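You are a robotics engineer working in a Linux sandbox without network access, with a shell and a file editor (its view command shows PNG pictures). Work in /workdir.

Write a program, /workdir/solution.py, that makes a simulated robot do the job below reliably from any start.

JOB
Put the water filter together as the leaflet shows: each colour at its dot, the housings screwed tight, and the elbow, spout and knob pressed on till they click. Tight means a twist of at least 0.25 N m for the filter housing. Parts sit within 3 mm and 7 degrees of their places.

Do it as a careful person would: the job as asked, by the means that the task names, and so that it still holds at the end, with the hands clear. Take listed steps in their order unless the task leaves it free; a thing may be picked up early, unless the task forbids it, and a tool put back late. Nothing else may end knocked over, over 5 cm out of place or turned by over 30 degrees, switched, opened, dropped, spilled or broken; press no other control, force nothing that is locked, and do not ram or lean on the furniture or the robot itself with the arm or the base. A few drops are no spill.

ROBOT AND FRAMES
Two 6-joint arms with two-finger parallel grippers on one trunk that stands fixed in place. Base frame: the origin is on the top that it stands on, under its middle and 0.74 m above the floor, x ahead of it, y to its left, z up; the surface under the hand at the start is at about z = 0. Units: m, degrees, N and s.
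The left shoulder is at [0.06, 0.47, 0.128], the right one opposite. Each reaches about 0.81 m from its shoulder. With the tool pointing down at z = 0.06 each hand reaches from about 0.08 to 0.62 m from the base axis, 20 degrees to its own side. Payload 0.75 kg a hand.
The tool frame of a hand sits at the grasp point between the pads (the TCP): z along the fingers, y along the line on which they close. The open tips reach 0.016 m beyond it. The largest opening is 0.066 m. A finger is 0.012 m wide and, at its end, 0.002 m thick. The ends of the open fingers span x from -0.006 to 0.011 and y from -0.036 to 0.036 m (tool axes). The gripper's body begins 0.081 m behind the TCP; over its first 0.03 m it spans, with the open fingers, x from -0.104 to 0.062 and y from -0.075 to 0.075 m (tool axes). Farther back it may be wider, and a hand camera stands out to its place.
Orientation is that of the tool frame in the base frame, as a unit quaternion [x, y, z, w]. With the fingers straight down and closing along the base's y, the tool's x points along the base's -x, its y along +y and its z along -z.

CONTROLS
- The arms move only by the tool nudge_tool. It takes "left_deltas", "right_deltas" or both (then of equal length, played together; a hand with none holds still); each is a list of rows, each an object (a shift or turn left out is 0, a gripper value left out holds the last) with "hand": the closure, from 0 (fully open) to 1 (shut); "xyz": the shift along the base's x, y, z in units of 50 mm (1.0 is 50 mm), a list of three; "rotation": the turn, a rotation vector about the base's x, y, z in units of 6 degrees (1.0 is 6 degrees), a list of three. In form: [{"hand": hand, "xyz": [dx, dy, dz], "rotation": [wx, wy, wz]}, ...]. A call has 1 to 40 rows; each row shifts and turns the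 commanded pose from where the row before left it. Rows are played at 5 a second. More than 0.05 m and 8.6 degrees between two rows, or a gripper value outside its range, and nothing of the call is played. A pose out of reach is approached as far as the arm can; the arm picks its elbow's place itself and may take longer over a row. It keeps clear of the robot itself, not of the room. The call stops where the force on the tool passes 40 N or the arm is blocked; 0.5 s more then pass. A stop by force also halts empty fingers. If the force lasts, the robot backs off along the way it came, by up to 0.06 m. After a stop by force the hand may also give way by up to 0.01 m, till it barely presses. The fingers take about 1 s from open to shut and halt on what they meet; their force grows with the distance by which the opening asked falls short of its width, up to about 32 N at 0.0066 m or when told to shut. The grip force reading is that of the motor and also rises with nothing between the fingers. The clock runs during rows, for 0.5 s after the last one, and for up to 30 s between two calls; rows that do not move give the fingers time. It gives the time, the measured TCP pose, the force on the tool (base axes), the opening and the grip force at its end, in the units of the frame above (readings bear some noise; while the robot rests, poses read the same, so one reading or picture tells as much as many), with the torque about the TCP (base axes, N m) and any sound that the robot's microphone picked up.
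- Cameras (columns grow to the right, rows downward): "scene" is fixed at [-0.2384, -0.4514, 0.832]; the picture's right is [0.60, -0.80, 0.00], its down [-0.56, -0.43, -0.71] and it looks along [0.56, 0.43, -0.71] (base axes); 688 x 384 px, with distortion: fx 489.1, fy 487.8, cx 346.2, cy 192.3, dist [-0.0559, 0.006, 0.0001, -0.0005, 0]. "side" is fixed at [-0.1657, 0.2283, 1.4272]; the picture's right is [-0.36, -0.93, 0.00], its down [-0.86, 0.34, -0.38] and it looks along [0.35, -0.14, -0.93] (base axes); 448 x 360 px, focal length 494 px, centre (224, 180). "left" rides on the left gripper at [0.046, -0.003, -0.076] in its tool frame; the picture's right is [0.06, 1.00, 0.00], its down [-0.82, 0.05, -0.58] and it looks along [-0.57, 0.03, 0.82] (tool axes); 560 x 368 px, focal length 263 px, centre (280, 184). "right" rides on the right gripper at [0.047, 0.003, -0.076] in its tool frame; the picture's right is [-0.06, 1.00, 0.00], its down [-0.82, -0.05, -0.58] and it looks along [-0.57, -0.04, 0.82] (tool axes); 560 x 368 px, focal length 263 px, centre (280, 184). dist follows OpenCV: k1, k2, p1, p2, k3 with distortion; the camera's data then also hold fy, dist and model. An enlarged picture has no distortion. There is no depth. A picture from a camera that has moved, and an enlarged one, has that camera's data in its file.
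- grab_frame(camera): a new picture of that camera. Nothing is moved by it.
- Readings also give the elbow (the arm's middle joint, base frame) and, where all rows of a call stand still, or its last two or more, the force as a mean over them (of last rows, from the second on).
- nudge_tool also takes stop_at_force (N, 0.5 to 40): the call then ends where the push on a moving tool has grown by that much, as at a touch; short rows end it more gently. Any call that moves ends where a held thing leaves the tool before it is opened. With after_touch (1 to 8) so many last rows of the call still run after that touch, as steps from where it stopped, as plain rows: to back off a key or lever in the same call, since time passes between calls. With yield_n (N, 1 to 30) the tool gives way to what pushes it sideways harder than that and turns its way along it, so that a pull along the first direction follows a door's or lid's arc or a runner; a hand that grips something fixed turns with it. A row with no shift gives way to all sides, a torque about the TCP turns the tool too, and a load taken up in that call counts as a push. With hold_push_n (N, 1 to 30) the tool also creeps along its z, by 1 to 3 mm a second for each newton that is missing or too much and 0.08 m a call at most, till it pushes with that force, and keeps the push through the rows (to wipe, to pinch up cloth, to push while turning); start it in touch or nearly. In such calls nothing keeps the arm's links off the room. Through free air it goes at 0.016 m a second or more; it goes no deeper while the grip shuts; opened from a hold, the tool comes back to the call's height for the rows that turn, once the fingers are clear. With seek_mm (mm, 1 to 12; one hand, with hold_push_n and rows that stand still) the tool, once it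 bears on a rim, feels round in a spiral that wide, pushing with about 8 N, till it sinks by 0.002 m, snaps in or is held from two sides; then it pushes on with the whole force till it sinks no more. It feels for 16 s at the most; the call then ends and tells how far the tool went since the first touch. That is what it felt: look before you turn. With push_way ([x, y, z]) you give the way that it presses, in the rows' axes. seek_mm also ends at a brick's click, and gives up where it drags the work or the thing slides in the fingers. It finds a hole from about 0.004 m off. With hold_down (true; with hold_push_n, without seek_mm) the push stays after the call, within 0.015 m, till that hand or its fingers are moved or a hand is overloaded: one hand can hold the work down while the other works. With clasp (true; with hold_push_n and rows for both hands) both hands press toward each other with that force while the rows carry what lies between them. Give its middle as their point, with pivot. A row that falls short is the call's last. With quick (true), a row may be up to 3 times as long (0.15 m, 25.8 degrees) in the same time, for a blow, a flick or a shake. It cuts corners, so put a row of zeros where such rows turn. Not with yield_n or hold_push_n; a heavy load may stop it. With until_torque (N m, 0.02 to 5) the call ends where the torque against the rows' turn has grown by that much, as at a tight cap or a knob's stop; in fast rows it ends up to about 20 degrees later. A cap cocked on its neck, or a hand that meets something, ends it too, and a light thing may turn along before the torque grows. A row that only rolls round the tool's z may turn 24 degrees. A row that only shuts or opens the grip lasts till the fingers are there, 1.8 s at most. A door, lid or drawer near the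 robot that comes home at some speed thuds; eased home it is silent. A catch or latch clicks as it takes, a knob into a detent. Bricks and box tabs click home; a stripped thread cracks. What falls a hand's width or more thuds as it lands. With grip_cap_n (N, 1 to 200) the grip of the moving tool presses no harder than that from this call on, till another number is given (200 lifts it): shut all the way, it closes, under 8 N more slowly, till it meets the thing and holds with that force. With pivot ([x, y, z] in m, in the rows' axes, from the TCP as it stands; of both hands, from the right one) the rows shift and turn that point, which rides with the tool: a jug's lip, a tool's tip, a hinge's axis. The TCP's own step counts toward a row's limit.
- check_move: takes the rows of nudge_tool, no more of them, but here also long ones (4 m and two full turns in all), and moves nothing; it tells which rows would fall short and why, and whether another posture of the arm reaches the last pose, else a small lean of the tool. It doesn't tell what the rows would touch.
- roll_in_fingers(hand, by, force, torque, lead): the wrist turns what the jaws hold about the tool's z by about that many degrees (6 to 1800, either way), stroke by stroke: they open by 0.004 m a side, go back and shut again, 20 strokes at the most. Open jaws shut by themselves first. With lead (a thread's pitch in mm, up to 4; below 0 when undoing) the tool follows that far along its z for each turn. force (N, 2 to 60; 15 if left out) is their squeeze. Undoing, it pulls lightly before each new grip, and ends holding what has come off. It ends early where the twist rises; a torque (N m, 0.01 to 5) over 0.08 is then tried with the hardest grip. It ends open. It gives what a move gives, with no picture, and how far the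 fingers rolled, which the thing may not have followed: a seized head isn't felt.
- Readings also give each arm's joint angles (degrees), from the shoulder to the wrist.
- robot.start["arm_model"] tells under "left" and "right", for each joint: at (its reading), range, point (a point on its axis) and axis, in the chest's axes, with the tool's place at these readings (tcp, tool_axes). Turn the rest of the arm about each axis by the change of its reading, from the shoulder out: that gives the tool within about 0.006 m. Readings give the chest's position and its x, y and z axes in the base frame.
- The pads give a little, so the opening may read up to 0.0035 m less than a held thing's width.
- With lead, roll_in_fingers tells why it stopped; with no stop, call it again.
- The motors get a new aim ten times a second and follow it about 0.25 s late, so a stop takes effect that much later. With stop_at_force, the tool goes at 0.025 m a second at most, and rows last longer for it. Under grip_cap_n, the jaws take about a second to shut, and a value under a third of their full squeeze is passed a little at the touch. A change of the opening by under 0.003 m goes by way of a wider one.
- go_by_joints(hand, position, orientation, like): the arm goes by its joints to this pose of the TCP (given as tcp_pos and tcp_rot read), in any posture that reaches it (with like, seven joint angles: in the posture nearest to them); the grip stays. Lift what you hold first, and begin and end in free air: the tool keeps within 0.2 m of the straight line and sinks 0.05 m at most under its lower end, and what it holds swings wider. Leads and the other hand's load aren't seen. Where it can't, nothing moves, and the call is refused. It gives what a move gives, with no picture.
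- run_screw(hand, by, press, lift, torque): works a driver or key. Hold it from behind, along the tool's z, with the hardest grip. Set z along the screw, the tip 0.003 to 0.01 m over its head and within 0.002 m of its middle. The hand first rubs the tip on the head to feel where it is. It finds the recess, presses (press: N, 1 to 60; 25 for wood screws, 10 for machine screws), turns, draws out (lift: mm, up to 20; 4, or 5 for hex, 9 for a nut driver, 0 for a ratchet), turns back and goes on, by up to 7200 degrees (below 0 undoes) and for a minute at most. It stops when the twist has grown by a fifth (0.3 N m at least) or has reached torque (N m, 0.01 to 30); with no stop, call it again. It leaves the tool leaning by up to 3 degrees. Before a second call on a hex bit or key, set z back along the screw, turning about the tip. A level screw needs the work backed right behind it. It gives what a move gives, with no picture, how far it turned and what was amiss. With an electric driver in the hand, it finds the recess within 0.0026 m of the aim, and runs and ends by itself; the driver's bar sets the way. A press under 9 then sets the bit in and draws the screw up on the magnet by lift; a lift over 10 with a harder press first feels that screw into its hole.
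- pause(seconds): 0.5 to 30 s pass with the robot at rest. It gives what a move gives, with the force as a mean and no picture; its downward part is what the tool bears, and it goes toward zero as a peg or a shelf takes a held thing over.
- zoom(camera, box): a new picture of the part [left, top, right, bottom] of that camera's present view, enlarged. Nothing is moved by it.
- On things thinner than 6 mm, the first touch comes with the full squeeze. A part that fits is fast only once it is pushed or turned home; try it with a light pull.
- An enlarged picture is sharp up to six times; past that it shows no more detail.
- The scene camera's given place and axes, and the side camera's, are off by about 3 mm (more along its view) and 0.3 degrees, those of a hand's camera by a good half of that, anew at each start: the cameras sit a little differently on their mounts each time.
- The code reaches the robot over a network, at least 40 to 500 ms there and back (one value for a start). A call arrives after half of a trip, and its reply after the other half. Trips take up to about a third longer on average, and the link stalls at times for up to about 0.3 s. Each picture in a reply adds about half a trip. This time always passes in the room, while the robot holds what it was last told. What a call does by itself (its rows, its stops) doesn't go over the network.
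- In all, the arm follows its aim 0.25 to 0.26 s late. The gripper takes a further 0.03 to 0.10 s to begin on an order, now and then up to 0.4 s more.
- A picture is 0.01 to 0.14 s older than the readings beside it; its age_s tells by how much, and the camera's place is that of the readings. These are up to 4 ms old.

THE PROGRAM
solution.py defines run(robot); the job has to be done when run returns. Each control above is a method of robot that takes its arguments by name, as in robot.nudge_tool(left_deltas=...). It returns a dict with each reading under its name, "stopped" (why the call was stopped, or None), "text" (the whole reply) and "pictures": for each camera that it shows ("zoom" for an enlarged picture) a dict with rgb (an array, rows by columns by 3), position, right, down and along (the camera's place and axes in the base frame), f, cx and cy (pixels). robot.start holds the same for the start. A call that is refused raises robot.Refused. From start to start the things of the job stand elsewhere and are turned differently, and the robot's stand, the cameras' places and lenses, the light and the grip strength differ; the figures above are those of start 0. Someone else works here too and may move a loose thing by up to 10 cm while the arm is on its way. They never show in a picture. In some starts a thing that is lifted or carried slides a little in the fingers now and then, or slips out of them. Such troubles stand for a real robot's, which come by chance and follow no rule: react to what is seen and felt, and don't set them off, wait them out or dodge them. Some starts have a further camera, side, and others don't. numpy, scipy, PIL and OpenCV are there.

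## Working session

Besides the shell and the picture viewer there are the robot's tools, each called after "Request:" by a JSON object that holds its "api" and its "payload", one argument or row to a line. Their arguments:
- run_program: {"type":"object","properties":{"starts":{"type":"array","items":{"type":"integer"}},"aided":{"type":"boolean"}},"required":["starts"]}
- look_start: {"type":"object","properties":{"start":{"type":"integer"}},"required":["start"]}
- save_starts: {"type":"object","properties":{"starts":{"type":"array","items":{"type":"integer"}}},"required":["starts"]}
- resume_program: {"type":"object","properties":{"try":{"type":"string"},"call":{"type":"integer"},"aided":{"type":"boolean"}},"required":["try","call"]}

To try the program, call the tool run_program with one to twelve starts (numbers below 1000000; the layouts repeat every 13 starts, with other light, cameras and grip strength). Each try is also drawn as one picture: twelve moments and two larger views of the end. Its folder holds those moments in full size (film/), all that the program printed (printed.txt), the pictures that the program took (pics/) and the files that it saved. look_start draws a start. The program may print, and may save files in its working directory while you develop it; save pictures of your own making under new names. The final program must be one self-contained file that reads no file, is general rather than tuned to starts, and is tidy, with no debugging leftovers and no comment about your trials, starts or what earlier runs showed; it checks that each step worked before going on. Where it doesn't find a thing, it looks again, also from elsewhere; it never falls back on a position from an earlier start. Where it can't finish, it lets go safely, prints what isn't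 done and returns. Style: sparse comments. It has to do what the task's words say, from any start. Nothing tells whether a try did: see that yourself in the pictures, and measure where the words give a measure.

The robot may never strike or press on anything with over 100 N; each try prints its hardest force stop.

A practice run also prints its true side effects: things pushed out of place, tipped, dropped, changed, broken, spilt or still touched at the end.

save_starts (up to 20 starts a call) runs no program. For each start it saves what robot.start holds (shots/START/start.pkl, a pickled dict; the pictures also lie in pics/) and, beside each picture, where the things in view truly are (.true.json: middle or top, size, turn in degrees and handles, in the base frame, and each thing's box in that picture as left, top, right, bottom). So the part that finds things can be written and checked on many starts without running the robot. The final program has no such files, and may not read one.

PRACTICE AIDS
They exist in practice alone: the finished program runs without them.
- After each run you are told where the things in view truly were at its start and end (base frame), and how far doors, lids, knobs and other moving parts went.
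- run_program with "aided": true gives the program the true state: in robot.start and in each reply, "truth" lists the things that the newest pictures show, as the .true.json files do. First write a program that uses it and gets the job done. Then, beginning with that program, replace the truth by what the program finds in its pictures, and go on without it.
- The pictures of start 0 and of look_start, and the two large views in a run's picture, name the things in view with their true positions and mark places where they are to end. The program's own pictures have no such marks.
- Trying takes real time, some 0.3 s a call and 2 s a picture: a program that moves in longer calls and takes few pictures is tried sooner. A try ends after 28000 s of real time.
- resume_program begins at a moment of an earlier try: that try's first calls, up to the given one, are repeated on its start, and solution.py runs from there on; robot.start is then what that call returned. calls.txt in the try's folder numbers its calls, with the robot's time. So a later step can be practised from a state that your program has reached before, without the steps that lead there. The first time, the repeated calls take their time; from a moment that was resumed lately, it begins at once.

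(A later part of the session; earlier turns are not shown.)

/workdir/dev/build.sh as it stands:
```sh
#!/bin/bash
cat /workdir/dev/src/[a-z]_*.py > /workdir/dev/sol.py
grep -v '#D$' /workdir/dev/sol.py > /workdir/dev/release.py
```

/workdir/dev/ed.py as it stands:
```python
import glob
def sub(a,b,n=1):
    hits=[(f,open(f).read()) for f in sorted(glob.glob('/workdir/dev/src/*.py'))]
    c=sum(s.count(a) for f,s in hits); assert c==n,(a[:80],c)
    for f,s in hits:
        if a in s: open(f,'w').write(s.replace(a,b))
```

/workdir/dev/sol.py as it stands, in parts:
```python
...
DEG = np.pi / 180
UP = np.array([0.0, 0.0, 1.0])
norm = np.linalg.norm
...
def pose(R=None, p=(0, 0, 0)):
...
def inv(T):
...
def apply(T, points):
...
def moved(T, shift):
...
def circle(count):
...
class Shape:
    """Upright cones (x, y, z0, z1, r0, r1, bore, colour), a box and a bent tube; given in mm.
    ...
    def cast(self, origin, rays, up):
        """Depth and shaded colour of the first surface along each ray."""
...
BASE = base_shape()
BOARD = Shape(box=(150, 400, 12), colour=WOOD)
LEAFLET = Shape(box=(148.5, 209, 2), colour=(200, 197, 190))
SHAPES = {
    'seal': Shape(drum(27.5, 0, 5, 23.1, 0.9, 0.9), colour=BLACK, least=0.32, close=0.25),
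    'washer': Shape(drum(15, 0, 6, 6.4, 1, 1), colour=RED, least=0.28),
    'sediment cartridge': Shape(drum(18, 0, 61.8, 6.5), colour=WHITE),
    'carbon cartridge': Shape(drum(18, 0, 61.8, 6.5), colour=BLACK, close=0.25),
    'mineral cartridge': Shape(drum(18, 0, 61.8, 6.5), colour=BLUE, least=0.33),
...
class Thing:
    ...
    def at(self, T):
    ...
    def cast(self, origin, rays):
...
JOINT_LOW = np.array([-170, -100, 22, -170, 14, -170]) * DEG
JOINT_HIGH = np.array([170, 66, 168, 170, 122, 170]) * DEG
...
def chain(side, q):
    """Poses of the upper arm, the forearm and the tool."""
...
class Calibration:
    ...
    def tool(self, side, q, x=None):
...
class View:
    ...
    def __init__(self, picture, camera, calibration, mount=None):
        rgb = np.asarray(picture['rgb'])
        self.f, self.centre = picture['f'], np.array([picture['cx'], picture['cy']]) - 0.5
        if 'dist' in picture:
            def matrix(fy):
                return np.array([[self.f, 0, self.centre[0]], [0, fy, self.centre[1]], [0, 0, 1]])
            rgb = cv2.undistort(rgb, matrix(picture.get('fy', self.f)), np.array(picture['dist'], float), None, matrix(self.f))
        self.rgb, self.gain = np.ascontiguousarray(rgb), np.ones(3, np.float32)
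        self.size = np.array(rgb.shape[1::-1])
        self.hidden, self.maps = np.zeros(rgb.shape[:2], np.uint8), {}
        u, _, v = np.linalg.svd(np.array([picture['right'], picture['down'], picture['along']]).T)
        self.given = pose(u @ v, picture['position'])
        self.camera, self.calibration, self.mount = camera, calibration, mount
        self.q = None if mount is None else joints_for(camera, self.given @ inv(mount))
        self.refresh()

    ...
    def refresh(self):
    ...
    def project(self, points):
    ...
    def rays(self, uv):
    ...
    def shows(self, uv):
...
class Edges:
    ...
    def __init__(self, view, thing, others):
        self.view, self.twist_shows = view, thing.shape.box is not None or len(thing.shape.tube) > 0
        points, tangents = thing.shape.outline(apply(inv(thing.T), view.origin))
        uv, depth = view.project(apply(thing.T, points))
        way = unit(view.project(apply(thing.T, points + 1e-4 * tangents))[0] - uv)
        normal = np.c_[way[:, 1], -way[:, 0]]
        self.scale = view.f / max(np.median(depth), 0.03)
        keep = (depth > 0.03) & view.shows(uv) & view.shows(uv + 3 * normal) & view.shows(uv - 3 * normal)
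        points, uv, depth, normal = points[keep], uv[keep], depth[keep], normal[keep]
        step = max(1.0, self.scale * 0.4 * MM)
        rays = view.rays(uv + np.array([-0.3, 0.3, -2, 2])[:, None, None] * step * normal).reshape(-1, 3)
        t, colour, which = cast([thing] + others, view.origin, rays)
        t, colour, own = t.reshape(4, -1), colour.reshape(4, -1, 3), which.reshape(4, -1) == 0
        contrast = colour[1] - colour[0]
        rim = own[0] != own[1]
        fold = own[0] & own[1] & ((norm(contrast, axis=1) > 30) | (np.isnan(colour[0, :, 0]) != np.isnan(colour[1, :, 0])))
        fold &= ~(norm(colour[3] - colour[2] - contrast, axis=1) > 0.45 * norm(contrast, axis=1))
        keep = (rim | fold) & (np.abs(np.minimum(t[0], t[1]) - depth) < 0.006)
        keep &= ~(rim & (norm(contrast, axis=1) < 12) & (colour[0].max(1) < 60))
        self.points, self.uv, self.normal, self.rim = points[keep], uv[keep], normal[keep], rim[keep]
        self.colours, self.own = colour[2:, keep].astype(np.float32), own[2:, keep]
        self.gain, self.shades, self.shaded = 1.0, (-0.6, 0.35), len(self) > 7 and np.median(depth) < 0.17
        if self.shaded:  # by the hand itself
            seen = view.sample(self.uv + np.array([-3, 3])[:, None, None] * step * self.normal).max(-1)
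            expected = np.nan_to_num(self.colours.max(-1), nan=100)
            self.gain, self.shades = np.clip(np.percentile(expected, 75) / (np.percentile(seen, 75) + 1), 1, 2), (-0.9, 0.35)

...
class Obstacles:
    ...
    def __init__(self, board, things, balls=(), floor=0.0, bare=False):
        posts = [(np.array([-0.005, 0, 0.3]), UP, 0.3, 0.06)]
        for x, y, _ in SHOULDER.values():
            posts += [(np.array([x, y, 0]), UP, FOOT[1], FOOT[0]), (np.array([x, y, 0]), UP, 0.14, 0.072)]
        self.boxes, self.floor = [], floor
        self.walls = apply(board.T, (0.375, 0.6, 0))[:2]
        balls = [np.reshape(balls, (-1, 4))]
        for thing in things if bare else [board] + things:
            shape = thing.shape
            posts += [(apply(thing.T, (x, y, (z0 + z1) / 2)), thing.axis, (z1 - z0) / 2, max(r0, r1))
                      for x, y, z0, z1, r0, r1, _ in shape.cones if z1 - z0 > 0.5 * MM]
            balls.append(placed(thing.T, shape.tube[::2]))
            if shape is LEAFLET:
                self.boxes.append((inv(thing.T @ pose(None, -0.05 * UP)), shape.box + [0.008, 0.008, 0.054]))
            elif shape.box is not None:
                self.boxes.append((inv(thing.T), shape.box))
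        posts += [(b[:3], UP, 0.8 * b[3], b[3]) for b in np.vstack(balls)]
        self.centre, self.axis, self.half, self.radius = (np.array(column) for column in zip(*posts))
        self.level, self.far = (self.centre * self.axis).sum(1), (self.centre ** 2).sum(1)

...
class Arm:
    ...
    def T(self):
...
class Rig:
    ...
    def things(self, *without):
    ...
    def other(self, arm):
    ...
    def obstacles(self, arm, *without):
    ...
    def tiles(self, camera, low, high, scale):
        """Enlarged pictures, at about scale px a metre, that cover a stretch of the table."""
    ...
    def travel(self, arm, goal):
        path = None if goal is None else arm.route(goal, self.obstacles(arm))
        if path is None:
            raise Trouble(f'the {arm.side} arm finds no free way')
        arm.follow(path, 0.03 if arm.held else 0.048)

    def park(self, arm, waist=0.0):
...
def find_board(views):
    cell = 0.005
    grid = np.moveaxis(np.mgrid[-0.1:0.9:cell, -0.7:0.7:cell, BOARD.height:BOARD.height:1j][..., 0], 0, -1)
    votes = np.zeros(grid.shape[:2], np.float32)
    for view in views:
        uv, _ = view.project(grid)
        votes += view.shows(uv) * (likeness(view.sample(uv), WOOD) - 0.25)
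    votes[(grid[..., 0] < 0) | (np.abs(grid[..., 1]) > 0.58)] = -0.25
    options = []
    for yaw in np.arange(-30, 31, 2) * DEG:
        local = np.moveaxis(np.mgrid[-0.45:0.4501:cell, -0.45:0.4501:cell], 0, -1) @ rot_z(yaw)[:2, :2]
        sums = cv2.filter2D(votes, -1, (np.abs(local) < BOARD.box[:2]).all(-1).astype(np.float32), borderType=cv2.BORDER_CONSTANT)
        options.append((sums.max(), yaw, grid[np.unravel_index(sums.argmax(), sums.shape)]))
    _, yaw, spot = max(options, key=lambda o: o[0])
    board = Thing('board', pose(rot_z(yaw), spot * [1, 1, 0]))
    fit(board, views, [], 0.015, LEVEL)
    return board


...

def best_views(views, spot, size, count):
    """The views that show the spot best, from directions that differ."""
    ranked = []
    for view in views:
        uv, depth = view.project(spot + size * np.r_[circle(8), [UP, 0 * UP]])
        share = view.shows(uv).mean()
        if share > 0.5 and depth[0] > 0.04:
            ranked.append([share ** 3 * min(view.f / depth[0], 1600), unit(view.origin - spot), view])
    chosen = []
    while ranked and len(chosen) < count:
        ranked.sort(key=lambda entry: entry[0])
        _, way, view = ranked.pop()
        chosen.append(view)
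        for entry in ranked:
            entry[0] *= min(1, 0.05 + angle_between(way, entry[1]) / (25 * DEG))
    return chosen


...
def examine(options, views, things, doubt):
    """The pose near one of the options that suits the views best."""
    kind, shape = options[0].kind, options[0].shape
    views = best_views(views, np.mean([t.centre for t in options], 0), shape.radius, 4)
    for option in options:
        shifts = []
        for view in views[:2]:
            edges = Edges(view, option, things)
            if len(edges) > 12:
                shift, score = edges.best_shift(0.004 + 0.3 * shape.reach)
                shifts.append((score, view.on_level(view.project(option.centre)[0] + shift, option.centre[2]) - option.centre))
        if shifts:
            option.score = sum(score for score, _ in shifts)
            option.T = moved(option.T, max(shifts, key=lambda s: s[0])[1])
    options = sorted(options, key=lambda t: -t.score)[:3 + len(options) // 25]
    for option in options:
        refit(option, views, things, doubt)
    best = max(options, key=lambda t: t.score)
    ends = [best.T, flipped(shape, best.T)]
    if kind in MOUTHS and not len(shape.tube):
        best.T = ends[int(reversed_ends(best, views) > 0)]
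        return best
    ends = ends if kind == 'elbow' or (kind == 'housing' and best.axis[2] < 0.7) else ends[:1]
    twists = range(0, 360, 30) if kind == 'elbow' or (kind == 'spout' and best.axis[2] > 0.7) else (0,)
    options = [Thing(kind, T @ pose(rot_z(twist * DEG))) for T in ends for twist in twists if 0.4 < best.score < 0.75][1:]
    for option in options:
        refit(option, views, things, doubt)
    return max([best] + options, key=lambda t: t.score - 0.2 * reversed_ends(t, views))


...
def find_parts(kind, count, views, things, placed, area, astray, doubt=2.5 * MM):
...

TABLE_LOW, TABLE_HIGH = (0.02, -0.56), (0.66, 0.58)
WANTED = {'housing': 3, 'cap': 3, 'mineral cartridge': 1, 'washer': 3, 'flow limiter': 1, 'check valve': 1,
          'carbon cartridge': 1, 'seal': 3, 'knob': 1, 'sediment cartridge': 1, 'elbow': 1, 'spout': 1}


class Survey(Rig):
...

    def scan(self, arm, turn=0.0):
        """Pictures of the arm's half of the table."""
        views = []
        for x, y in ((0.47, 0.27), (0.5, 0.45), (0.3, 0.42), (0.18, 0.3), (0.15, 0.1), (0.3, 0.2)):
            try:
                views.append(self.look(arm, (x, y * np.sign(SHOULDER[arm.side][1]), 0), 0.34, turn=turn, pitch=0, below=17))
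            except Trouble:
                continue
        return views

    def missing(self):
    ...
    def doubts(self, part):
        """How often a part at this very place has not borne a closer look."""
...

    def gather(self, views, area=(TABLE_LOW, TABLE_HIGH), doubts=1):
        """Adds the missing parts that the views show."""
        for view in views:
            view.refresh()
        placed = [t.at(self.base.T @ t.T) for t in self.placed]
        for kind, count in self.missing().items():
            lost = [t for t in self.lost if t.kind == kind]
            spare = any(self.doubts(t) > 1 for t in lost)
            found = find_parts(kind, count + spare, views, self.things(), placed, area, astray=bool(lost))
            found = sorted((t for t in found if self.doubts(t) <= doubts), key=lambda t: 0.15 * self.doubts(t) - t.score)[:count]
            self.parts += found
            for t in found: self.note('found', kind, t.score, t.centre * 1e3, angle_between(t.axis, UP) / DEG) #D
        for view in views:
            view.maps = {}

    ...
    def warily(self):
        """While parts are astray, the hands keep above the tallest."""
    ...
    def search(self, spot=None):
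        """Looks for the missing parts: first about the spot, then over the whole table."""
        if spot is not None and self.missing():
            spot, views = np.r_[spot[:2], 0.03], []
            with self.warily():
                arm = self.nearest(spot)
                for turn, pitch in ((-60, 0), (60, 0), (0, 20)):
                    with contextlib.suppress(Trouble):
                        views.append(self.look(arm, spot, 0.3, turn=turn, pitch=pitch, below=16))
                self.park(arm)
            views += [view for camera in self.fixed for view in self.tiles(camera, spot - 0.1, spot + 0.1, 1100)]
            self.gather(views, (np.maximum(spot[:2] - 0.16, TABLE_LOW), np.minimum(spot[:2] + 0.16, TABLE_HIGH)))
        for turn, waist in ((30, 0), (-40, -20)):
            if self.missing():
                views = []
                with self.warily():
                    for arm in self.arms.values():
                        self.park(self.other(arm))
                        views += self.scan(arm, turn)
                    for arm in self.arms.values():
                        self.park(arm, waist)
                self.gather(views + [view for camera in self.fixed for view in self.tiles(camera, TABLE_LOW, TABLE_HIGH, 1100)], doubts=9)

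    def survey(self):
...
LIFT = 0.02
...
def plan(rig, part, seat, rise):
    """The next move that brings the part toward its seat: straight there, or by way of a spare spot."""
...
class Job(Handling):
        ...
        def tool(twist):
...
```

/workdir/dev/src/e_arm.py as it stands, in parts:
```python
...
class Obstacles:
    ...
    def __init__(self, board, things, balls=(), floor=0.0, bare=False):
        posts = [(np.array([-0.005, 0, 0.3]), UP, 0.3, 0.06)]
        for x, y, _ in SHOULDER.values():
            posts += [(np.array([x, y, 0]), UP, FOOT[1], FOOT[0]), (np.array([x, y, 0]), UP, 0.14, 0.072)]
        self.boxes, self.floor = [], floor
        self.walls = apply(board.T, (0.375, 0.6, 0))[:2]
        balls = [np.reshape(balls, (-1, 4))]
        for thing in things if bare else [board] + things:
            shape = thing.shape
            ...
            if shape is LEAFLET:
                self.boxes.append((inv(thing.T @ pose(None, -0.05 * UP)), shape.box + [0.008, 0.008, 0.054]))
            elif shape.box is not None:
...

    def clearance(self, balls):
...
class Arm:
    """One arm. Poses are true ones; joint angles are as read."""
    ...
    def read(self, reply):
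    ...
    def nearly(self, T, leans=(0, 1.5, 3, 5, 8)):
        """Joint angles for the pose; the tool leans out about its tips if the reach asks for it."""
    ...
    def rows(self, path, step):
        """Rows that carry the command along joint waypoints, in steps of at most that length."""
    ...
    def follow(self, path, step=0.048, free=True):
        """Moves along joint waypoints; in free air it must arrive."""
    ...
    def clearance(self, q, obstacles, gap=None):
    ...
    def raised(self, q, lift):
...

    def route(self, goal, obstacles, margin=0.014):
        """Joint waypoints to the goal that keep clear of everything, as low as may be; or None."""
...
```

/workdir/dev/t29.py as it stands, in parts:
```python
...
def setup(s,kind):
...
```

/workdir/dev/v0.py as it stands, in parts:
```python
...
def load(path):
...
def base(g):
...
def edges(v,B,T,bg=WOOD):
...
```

View /workdir/pics/t.png

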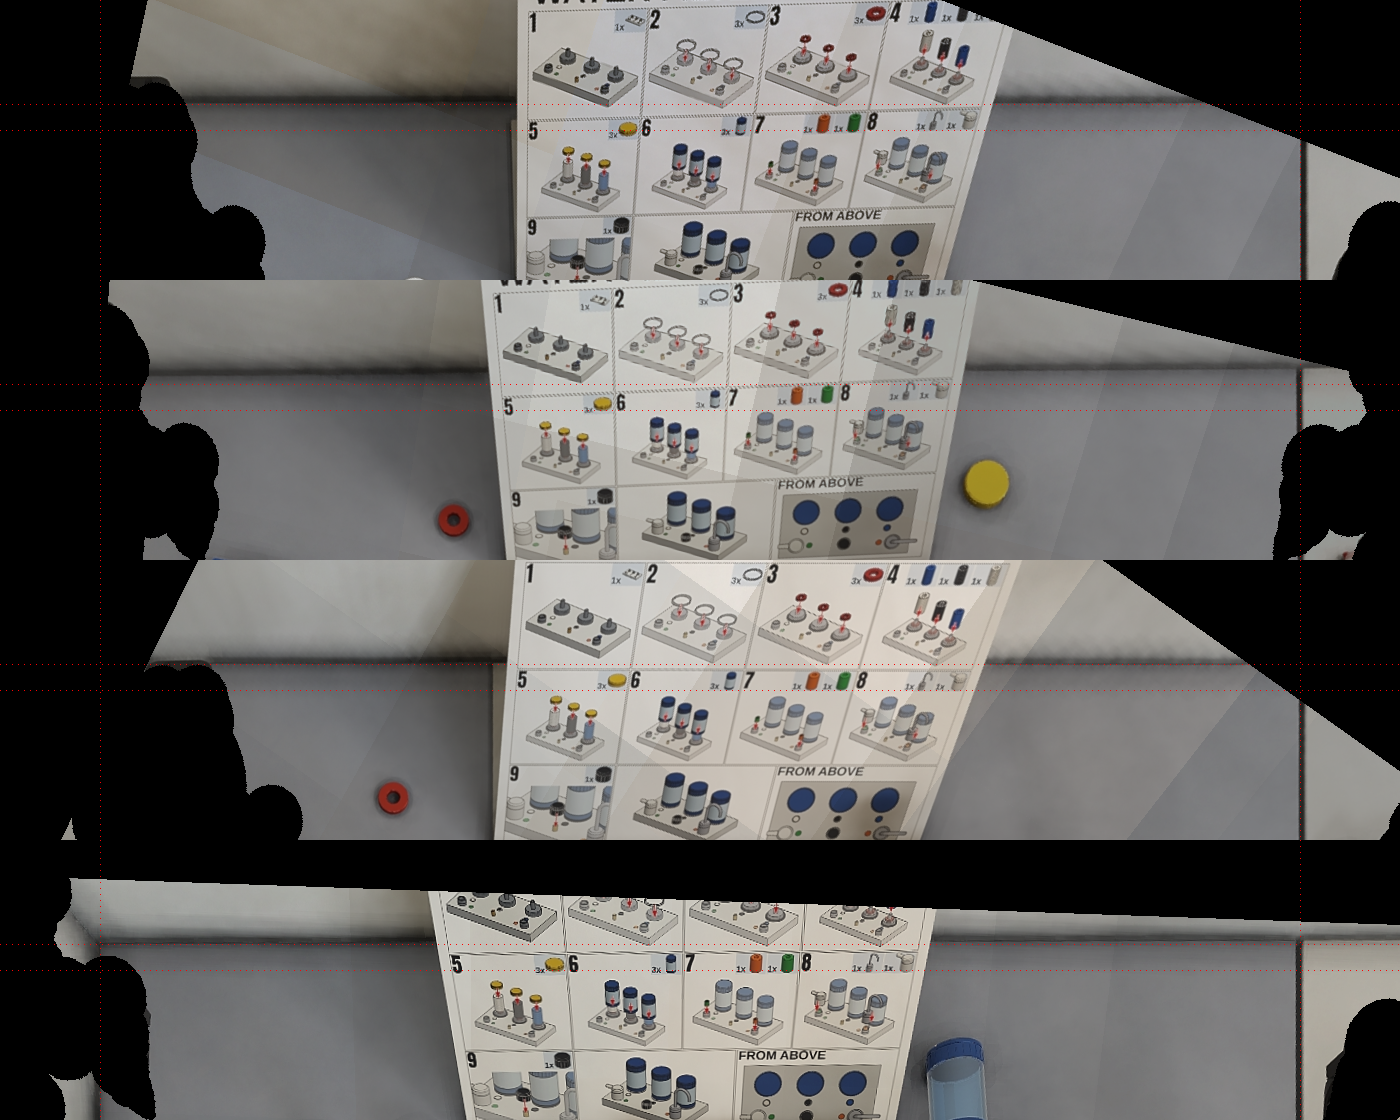

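```bash
cd /workdir/dev; cat > e.py <<'E'
from ed import sub
# shadows in searches; occlusion in the choice of views
sub('''        self.hidden, self.maps = np.zeros(rgb.shape[:2], np.uint8), {}
''','''        self.hidden, self.maps, self.shadowy = np.zeros(rgb.shape[:2], np.uint8), {}, False
''')
sub('''        self.gain, self.shades, self.shaded = 1.0, (-0.6, 0.35), len(self) > 7 and np.median(depth) < 0.17
        if self.shaded:  # by the hand itself
''','''        self.gain, self.shades, self.shaded = 1.0, (-0.6, 0.35), len(self) > 7 and (view.shadowy or np.median(depth) < 0.17)
        if self.shaded:  # in a corner, or by the hand itself
''')
sub('''def best_views(views, spot, size, count):
    """The views that show the spot best, from directions that differ."""
    ranked = []
    for view in views:
        uv, depth = view.project(spot + size * np.r_[circle(8), [UP, 0 * UP]])
        share = view.shows(uv).mean()
''','''def best_views(views, spot, size, things, count):
    """The views that show the spot best, from directions that differ."""
    ranked, screens = [], [t for t in things if t.kind == 'leaflet']
    for view in views:
        uv, depth = view.project(spot + size * np.r_[circle(8), [UP, 0 * UP]])
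        reached, _, which = cast(screens, view.origin, view.rays(uv))
        share = (view.shows(uv) & ((which < 0) | (reached > depth))).mean()
''')
sub("shape.radius, 4)\n","shape.radius, things, 4)\n")
sub('''        for view in views:
            view.refresh()
        placed =''','''        for view in views:
            view.refresh()
            view.shadowy = shadowy
        placed =''')
sub("def gather(self, views, area=(TABLE_LOW, TABLE_HIGH), doubts=1):","def gather(self, views, area=(TABLE_LOW, TABLE_HIGH), doubts=1, shadowy=False):")
sub('''            self.gather(views, (np.maximum(spot[:2] - 0.16, TABLE_LOW), np.minimum(spot[:2] + 0.16, TABLE_HIGH)))
        for turn, waist in ((30, 0), (-40, -20)):
            if self.missing():
                views = []
                with self.warily():
                    for arm in self.arms.values():
                        self.park(self.other(arm))
                        views += self.scan(arm, turn)
                    for arm in self.arms.values():
                        self.park(arm, waist)
                self.gather(views + [view for camera in self.fixed for view in self.tiles(camera, TABLE_LOW, TABLE_HIGH, 1100)], doubts=9)
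''','''            self.gather(views, (np.maximum(spot[:2] - 0.16, edges[0]), np.minimum(spot[:2] + 0.16, edges[1])))
        for turn, waist, spots in ((30, 0, SCAN), (-40, -20, SCAN + CORNERS)):
            if self.missing():
                views = []
                with self.warily():
                    for arm in self.arms.values():
                        self.park(self.other(arm))
                        views += self.scan(arm, turn, spots)
                    for arm in self.arms.values():
                        self.park(arm, waist)
                views += [view for camera in self.fixed for view in self.tiles(camera, *edges, 1100)]
                for shadowy in (False, True):
                    self.gather(views, edges, 9, shadowy)
''')
sub('''        if spot is not None and self.missing():
''','''        edges = [apply(self.board.T, corner)[:2] for corner in TABLE_TOP]
        if spot is not None and self.missing():
''')
sub('''    def scan(self, arm, turn=0.0):''','''    def scan(self, arm, turn=0.0, spots=SCAN):''')
sub('''        for x, y in ((0.47, 0.27), (0.5, 0.45), (0.3, 0.42), (0.18, 0.3), (0.15, 0.1), (0.3, 0.2)):
''','''        for x, y in spots:
''')
sub('''TABLE_LOW, TABLE_HIGH = (0.02, -0.56), (0.66, 0.58)
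''','''TABLE_LOW, TABLE_HIGH = (0.02, -0.56), (0.66, 0.58)
SCAN = (0.47, 0.27), (0.5, 0.45), (0.3, 0.42), (0.18, 0.3), (0.15, 0.1), (0.3, 0.2)
CORNERS = (0.62, 0.3), (0.62, 0.5), (0.22, 0.55), (0.04, 0.25), (0.5, 0.05)
''')
sub('''BOARD = Shape(''','''TABLE_TOP = (-0.385, -0.6, 0), (0.375, 0.6, 0)  # from the board; walls stand at the second corner
BOARD = Shape(''')
sub("apply(board.T, (0.375, 0.6, 0))[:2]","apply(board.T, TABLE_TOP[1])[:2]")
E
python e.py; ./build.sh; cat > t23.py <<'E'
from ds import *
job,G=pickle.load(open('/tmp/g.pkl','rb'))
th=job.things(); sh=SHAPES['mineral cartridge']; edges=[apply(job.board.T,c)[:2] for c in TABLE_TOP]
for views in G[:3]:
  for shadowy in (0,1):
    for v in views: v.shadowy=shadowy
    print([(round(t.score,2),t.centre) for t in find_parts('mineral cartridge',2,views,th,[],edges,True)])
views=G[1]; placed_=[t.at(job.base.T@t.T) for t in job.placed]
for k in WANTED:
  for shadowy in (0,1):
    for v in views: v.shadowy=shadowy
    t0=time.time(); f=find_parts(k,1,views,th,placed_,edges,True); print(k,shadowy,[(round(t.score,2),t.centre) for t in f],round(time.time()-t0),end=' | ')
  print()
E
python t23.py
```

```text
[]
[(np.float64(0.76), array([0.662, 0.261, 0.016]))]
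[]
[(np.float64(0.77), array([0.662, 0.264, 0.015]))]
[]
[(np.float64(0.8), array([0.66 , 0.261, 0.015]))]
housing 0 [] 3 | housing 1 [] 4 | 
cap 0 [] 1 | cap 1 [] 1 | 
mineral cartridge 0 [] 2 | mineral cartridge 1 [(np.float64(0.77), array([0.662, 0.264, 0.015]))] 1 | 
washer 0 [] 1 | washer 1 [(np.float64(0.32), array([ 0.355, -0.588,  0.016]))] 1 | 
flow limiter 0 [] 1 | flow limiter 1 [] 1 | 
check valve 0 [] 3 | check valve 1 [(np.float64(0.3), array([ 0.444, -0.015,  0.018]))] 3 | 
carbon cartridge 0 [] 3 | carbon cartridge 1 [] 3 | 
seal 0 [] 2 | seal 1 [] 3 | 
knob 0 [] 3 | knob 1 [] 3 | 
sediment cartridge 0 [(np.float64(0.48), array([ 0.614, -0.2  ,  0.251]))] 7 | sediment cartridge 1 [(np.float64(0.48), array([ 0.614, -0.2  ,  0.251]))] 8 | 
elbow 0 [(np.float64(0.52), array([ 0.696, -0.144,  0.015]))] 54 | elbow 1 [(np.float64(0.5), array([ 0.624, -0.197,  0.262]))] 79 | 
spout 0 [(np.float64(0.53), array([ 0.665, -0.157,  0.025]))] 29 | spout 1 [(np.float64(0.53), array([ 0.665, -0.157,  0.025]))] 39 | 
```

```bash
cd /workdir/dev; cat > e.py <<'E'
from ed import sub
sub("pose(None, -0.05 * UP)), shape.box + [0.008, 0.008, 0.054]))","pose(None, -0.1 * UP)), shape.box + [0.008, 0.008, 0.104]))")
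sub("if 0.4 < best.score < 0.75][1:]","if 0.44 < best.score < 0.75][1:]")
sub('''            found = sorted((t for t in found if self.doubts(t) <= doubts), key=lambda t: 0.15 * self.doubts(t) - t.score)[:count]
''','''            found = [t for t in found if self.doubts(t) <= doubts and t.score > t.shape.least + 0.1 * shadowy]
            found = sorted(found, key=lambda t: 0.15 * self.doubts(t) - t.score)[:count]
''')
# low, slow carrying
a=open('/workdir/dev/src/e_arm.py').read(); i=a.index('    def route(self')
a=a[:i]+'''    def route(self, goal, obstacles):
        """Joint waypoints to the goal that keep clear of everything, and low if a part is held; or None."""
        ends = [(self.calibration.tool(self.side, q)[:3, 3], self.clearance(q, obstacles)) for q in (self.q, goal)]

        def clear(a, b, margin=0.014):
            count = int(np.abs((b - a) * [1, 1, 1, 0.5, 0.5, 0.3]).max() / (1.3 * DEG)) + 1
            for i in sorted(range(1, count + 1), key=lambda n: -(n & -n)):
                q = a + (b - a) * i / count
                here = chain(self.side, q + self.calibration.x[self.calibration.offset[self.side]])[2][:3, 3]
                need = min([margin] + [room - 0.003 + 0.15 * norm(here - end) for end, room in ends])
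                if self.clearance(q, obstacles) < need:
                    return False
            return True

        path = None if ends[1][1] < min(ends[0][1], -0.012) else self.way_round(goal, clear, [end[2] for end, _ in ends])
        return self.kept_low(path, clear) if path and self.held else path

    def way_round(self, goal, clear, heights):
        """Straight, else over the things, else by way of some posture in between."""
        if clear(self.q, goal):
            return [goal]
        for level in np.arange(0.06, 0.36, 0.03):
            vias = [self.raised(q, level - z) if level > z + 0.005 else q for q, z in zip((self.q, goal), heights)]
            if all(q is not None for q in vias) and clear(*vias) and clear(self.q, vias[0]) and clear(vias[1], goal):
                return [q for q in vias if q is not self.q and q is not goal] + [goal]
        chance = np.random.default_rng(0)
        for lift in (0.03, 0.08, 0.15, 0.22):
            a, b = (self.raised(q, lift) for q in (self.q, goal))
            a, b = a if a is not None and clear(self.q, a) else self.q, b if b is not None and clear(b, goal) else goal
            for _ in range(60):
                via = np.clip(a + (b - a) * chance.uniform(0, 1, 6) + chance.normal(0, 20 * DEG, 6), JOINT_LOW, JOINT_HIGH)
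                if clear(via, via) and clear(a, via) and clear(via, b):
                    return [a, via, b, goal]

    def kept_low(self, path, clear):
        """The same track, as close over the things as is safe, so that a part that slips does not fall far."""
        points = [self.q]
        for q in path:
            last = points[-1]
            length = norm((chain(self.side, q)[2] - chain(self.side, last)[2])[:2, 3])
            count = int(max(length / 0.03, np.abs(q - last).max() / (30 * DEG))) + 1
            points += [last + (q - last) * (i + 1) / count for i in range(count)]
        for drop, i in itertools.product([0.03] * 7 + [0.015, 0.008], range(1, len(points) - 1)):
            q = self.raised(points[i], -drop)
            if q is not None and clear(q, q, 0.02) and clear(points[i - 1], q) and clear(q, points[i + 1]):
                points[i] = q
        return points[1:]


'''
open('/workdir/dev/src/e_arm.py','w').write(a)
sub("arm.follow(path, 0.03 if arm.held else 0.048)","arm.follow(path, 0.02 if arm.held else 0.048)")
E
python e.py; ./build.sh; cat > t31.py <<'E'
# look at carry routes
from ds import *
from t29 import setup
import sys
import matplotlib; matplotlib.use('Agg')
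import matplotlib.pyplot as P
fig,ax=P.subplots(4,4,figsize=(16,8)); ax=iter(ax.ravel())
for s,kind in itertools.product((4,7,11,9),('seal','mineral cartridge','housing','spout')):
    rig,seat=setup(s,kind); part=[t for t in rig.parts if t.kind==kind][0]
    move=plan(rig,part,rig.base.T@seat.place,seat.rise); arm=move.arm
    for a in rig.arms.values(): a.q=np.array([0,-8,85,0,100,0])*DEG; a.held=None
    part.T=move.start.part.T; arm.held=part; arm.grasp=inv(move.take)@part.T; arm.gap=2*part.shape.radius
    arm.q=arm.nearly(moved(move.take,UP*.02)); goal=arm.nearly(moved(move.put,UP*((seat.rise if move.final else LIFT)+part.shape.slide)))
    A=next(ax); k=Arm.kept_low
    for f in (lambda s,p,c:p,k):
        Arm.kept_low=f; t0=time.time(); path=[arm.q]+arm.route(goal,rig.obstacles(arm)); dt=time.time()-t0
        Q=np.vstack([np.linspace(a,b,10) for a,b in zip(path,path[1:])]); T=[rig.calibration.tool(arm.side,q)@arm.grasp for q in Q]
        low=[apply(t,part.shape.hull)[:,2].min() for t in T]; c=np.array([apply(t,part.shape.middle)[:2] for t in T]); d=np.r_[0,np.cumsum(norm(np.diff(c,axis=0),axis=1))]
        A.plot(d,low); arm.command=arm.q.copy(); arm.way=np.zeros(6); n=len(arm.rows(np.array(path[1:]),.02))
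    A.set_title(f'{s} {kind} {move.final} {dt:.1f}s {n} rows',fontsize=9); A.set_ylim(0,.22)
P.tight_layout(); P.savefig('/workdir/pics/t.png',dpi=80)
E
python t31.py
```

```text
Traceback (most recent call last):
  File "/workdir/dev/t31.py", line 5, in <module>
    import matplotlib; matplotlib.use('Agg')
    ^^^^^^^^^^^^^^^^^
ModuleNotFoundError: No module named 'matplotlib'
```

View /workdir/pics/t.png

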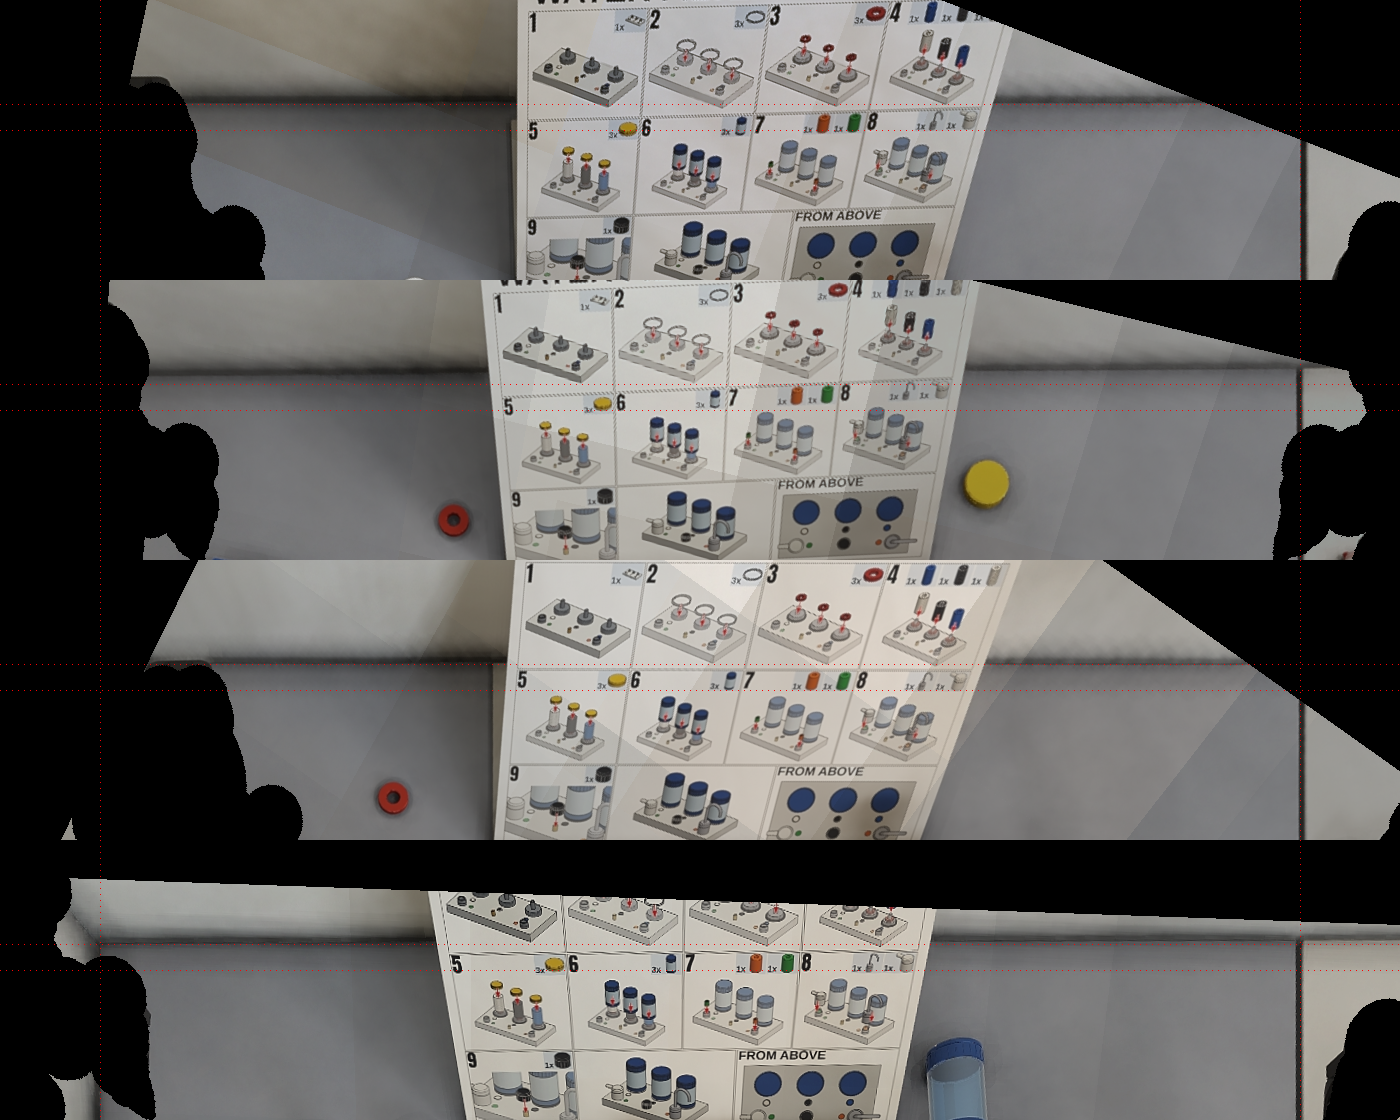

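```bash
cd /workdir; ls; ls runs | tail -15; wc -l dev/src/*.py; cat dev/build.sh; cat dev/ed.py
```

```text
dev
pics
runs
shots
sol_steps.py
solution.py
start0
036_start10
036_start2
036_start7
037_start13
037_start14
037_start16
037_start17
037_start18
037_start19
037_start20
037_start21
037_start22
037_start23
037_start24
037_start25
   104 dev/src/a_geom.py
   208 dev/src/b_shapes.py
   135 dev/src/c_kin.py
   299 dev/src/d_view.py
   250 dev/src/e_arm.py
   159 dev/src/f_rig.py
    62 dev/src/g_find.py
   198 dev/src/g_parts.py
   154 dev/src/h_survey.py
   204 dev/src/i_plan.py
   203 dev/src/j_handle.py
   268 dev/src/k_job.py
  2244 total
#!/bin/bash
cat /workdir/dev/src/[a-z]_*.py > /workdir/dev/sol.py
grep -v '#D$' /workdir/dev/sol.py > /workdir/dev/release.py
import glob
def sub(a,b,n=1):
    hits=[(f,open(f).read()) for f in sorted(glob.glob('/workdir/dev/src/*.py'))]
    c=sum(s.count(a) for f,s in hits); assert c==n,(a[:80],c)
    for f,s in hits:
        if a in s: open(f,'w').write(s.replace(a,b))
```

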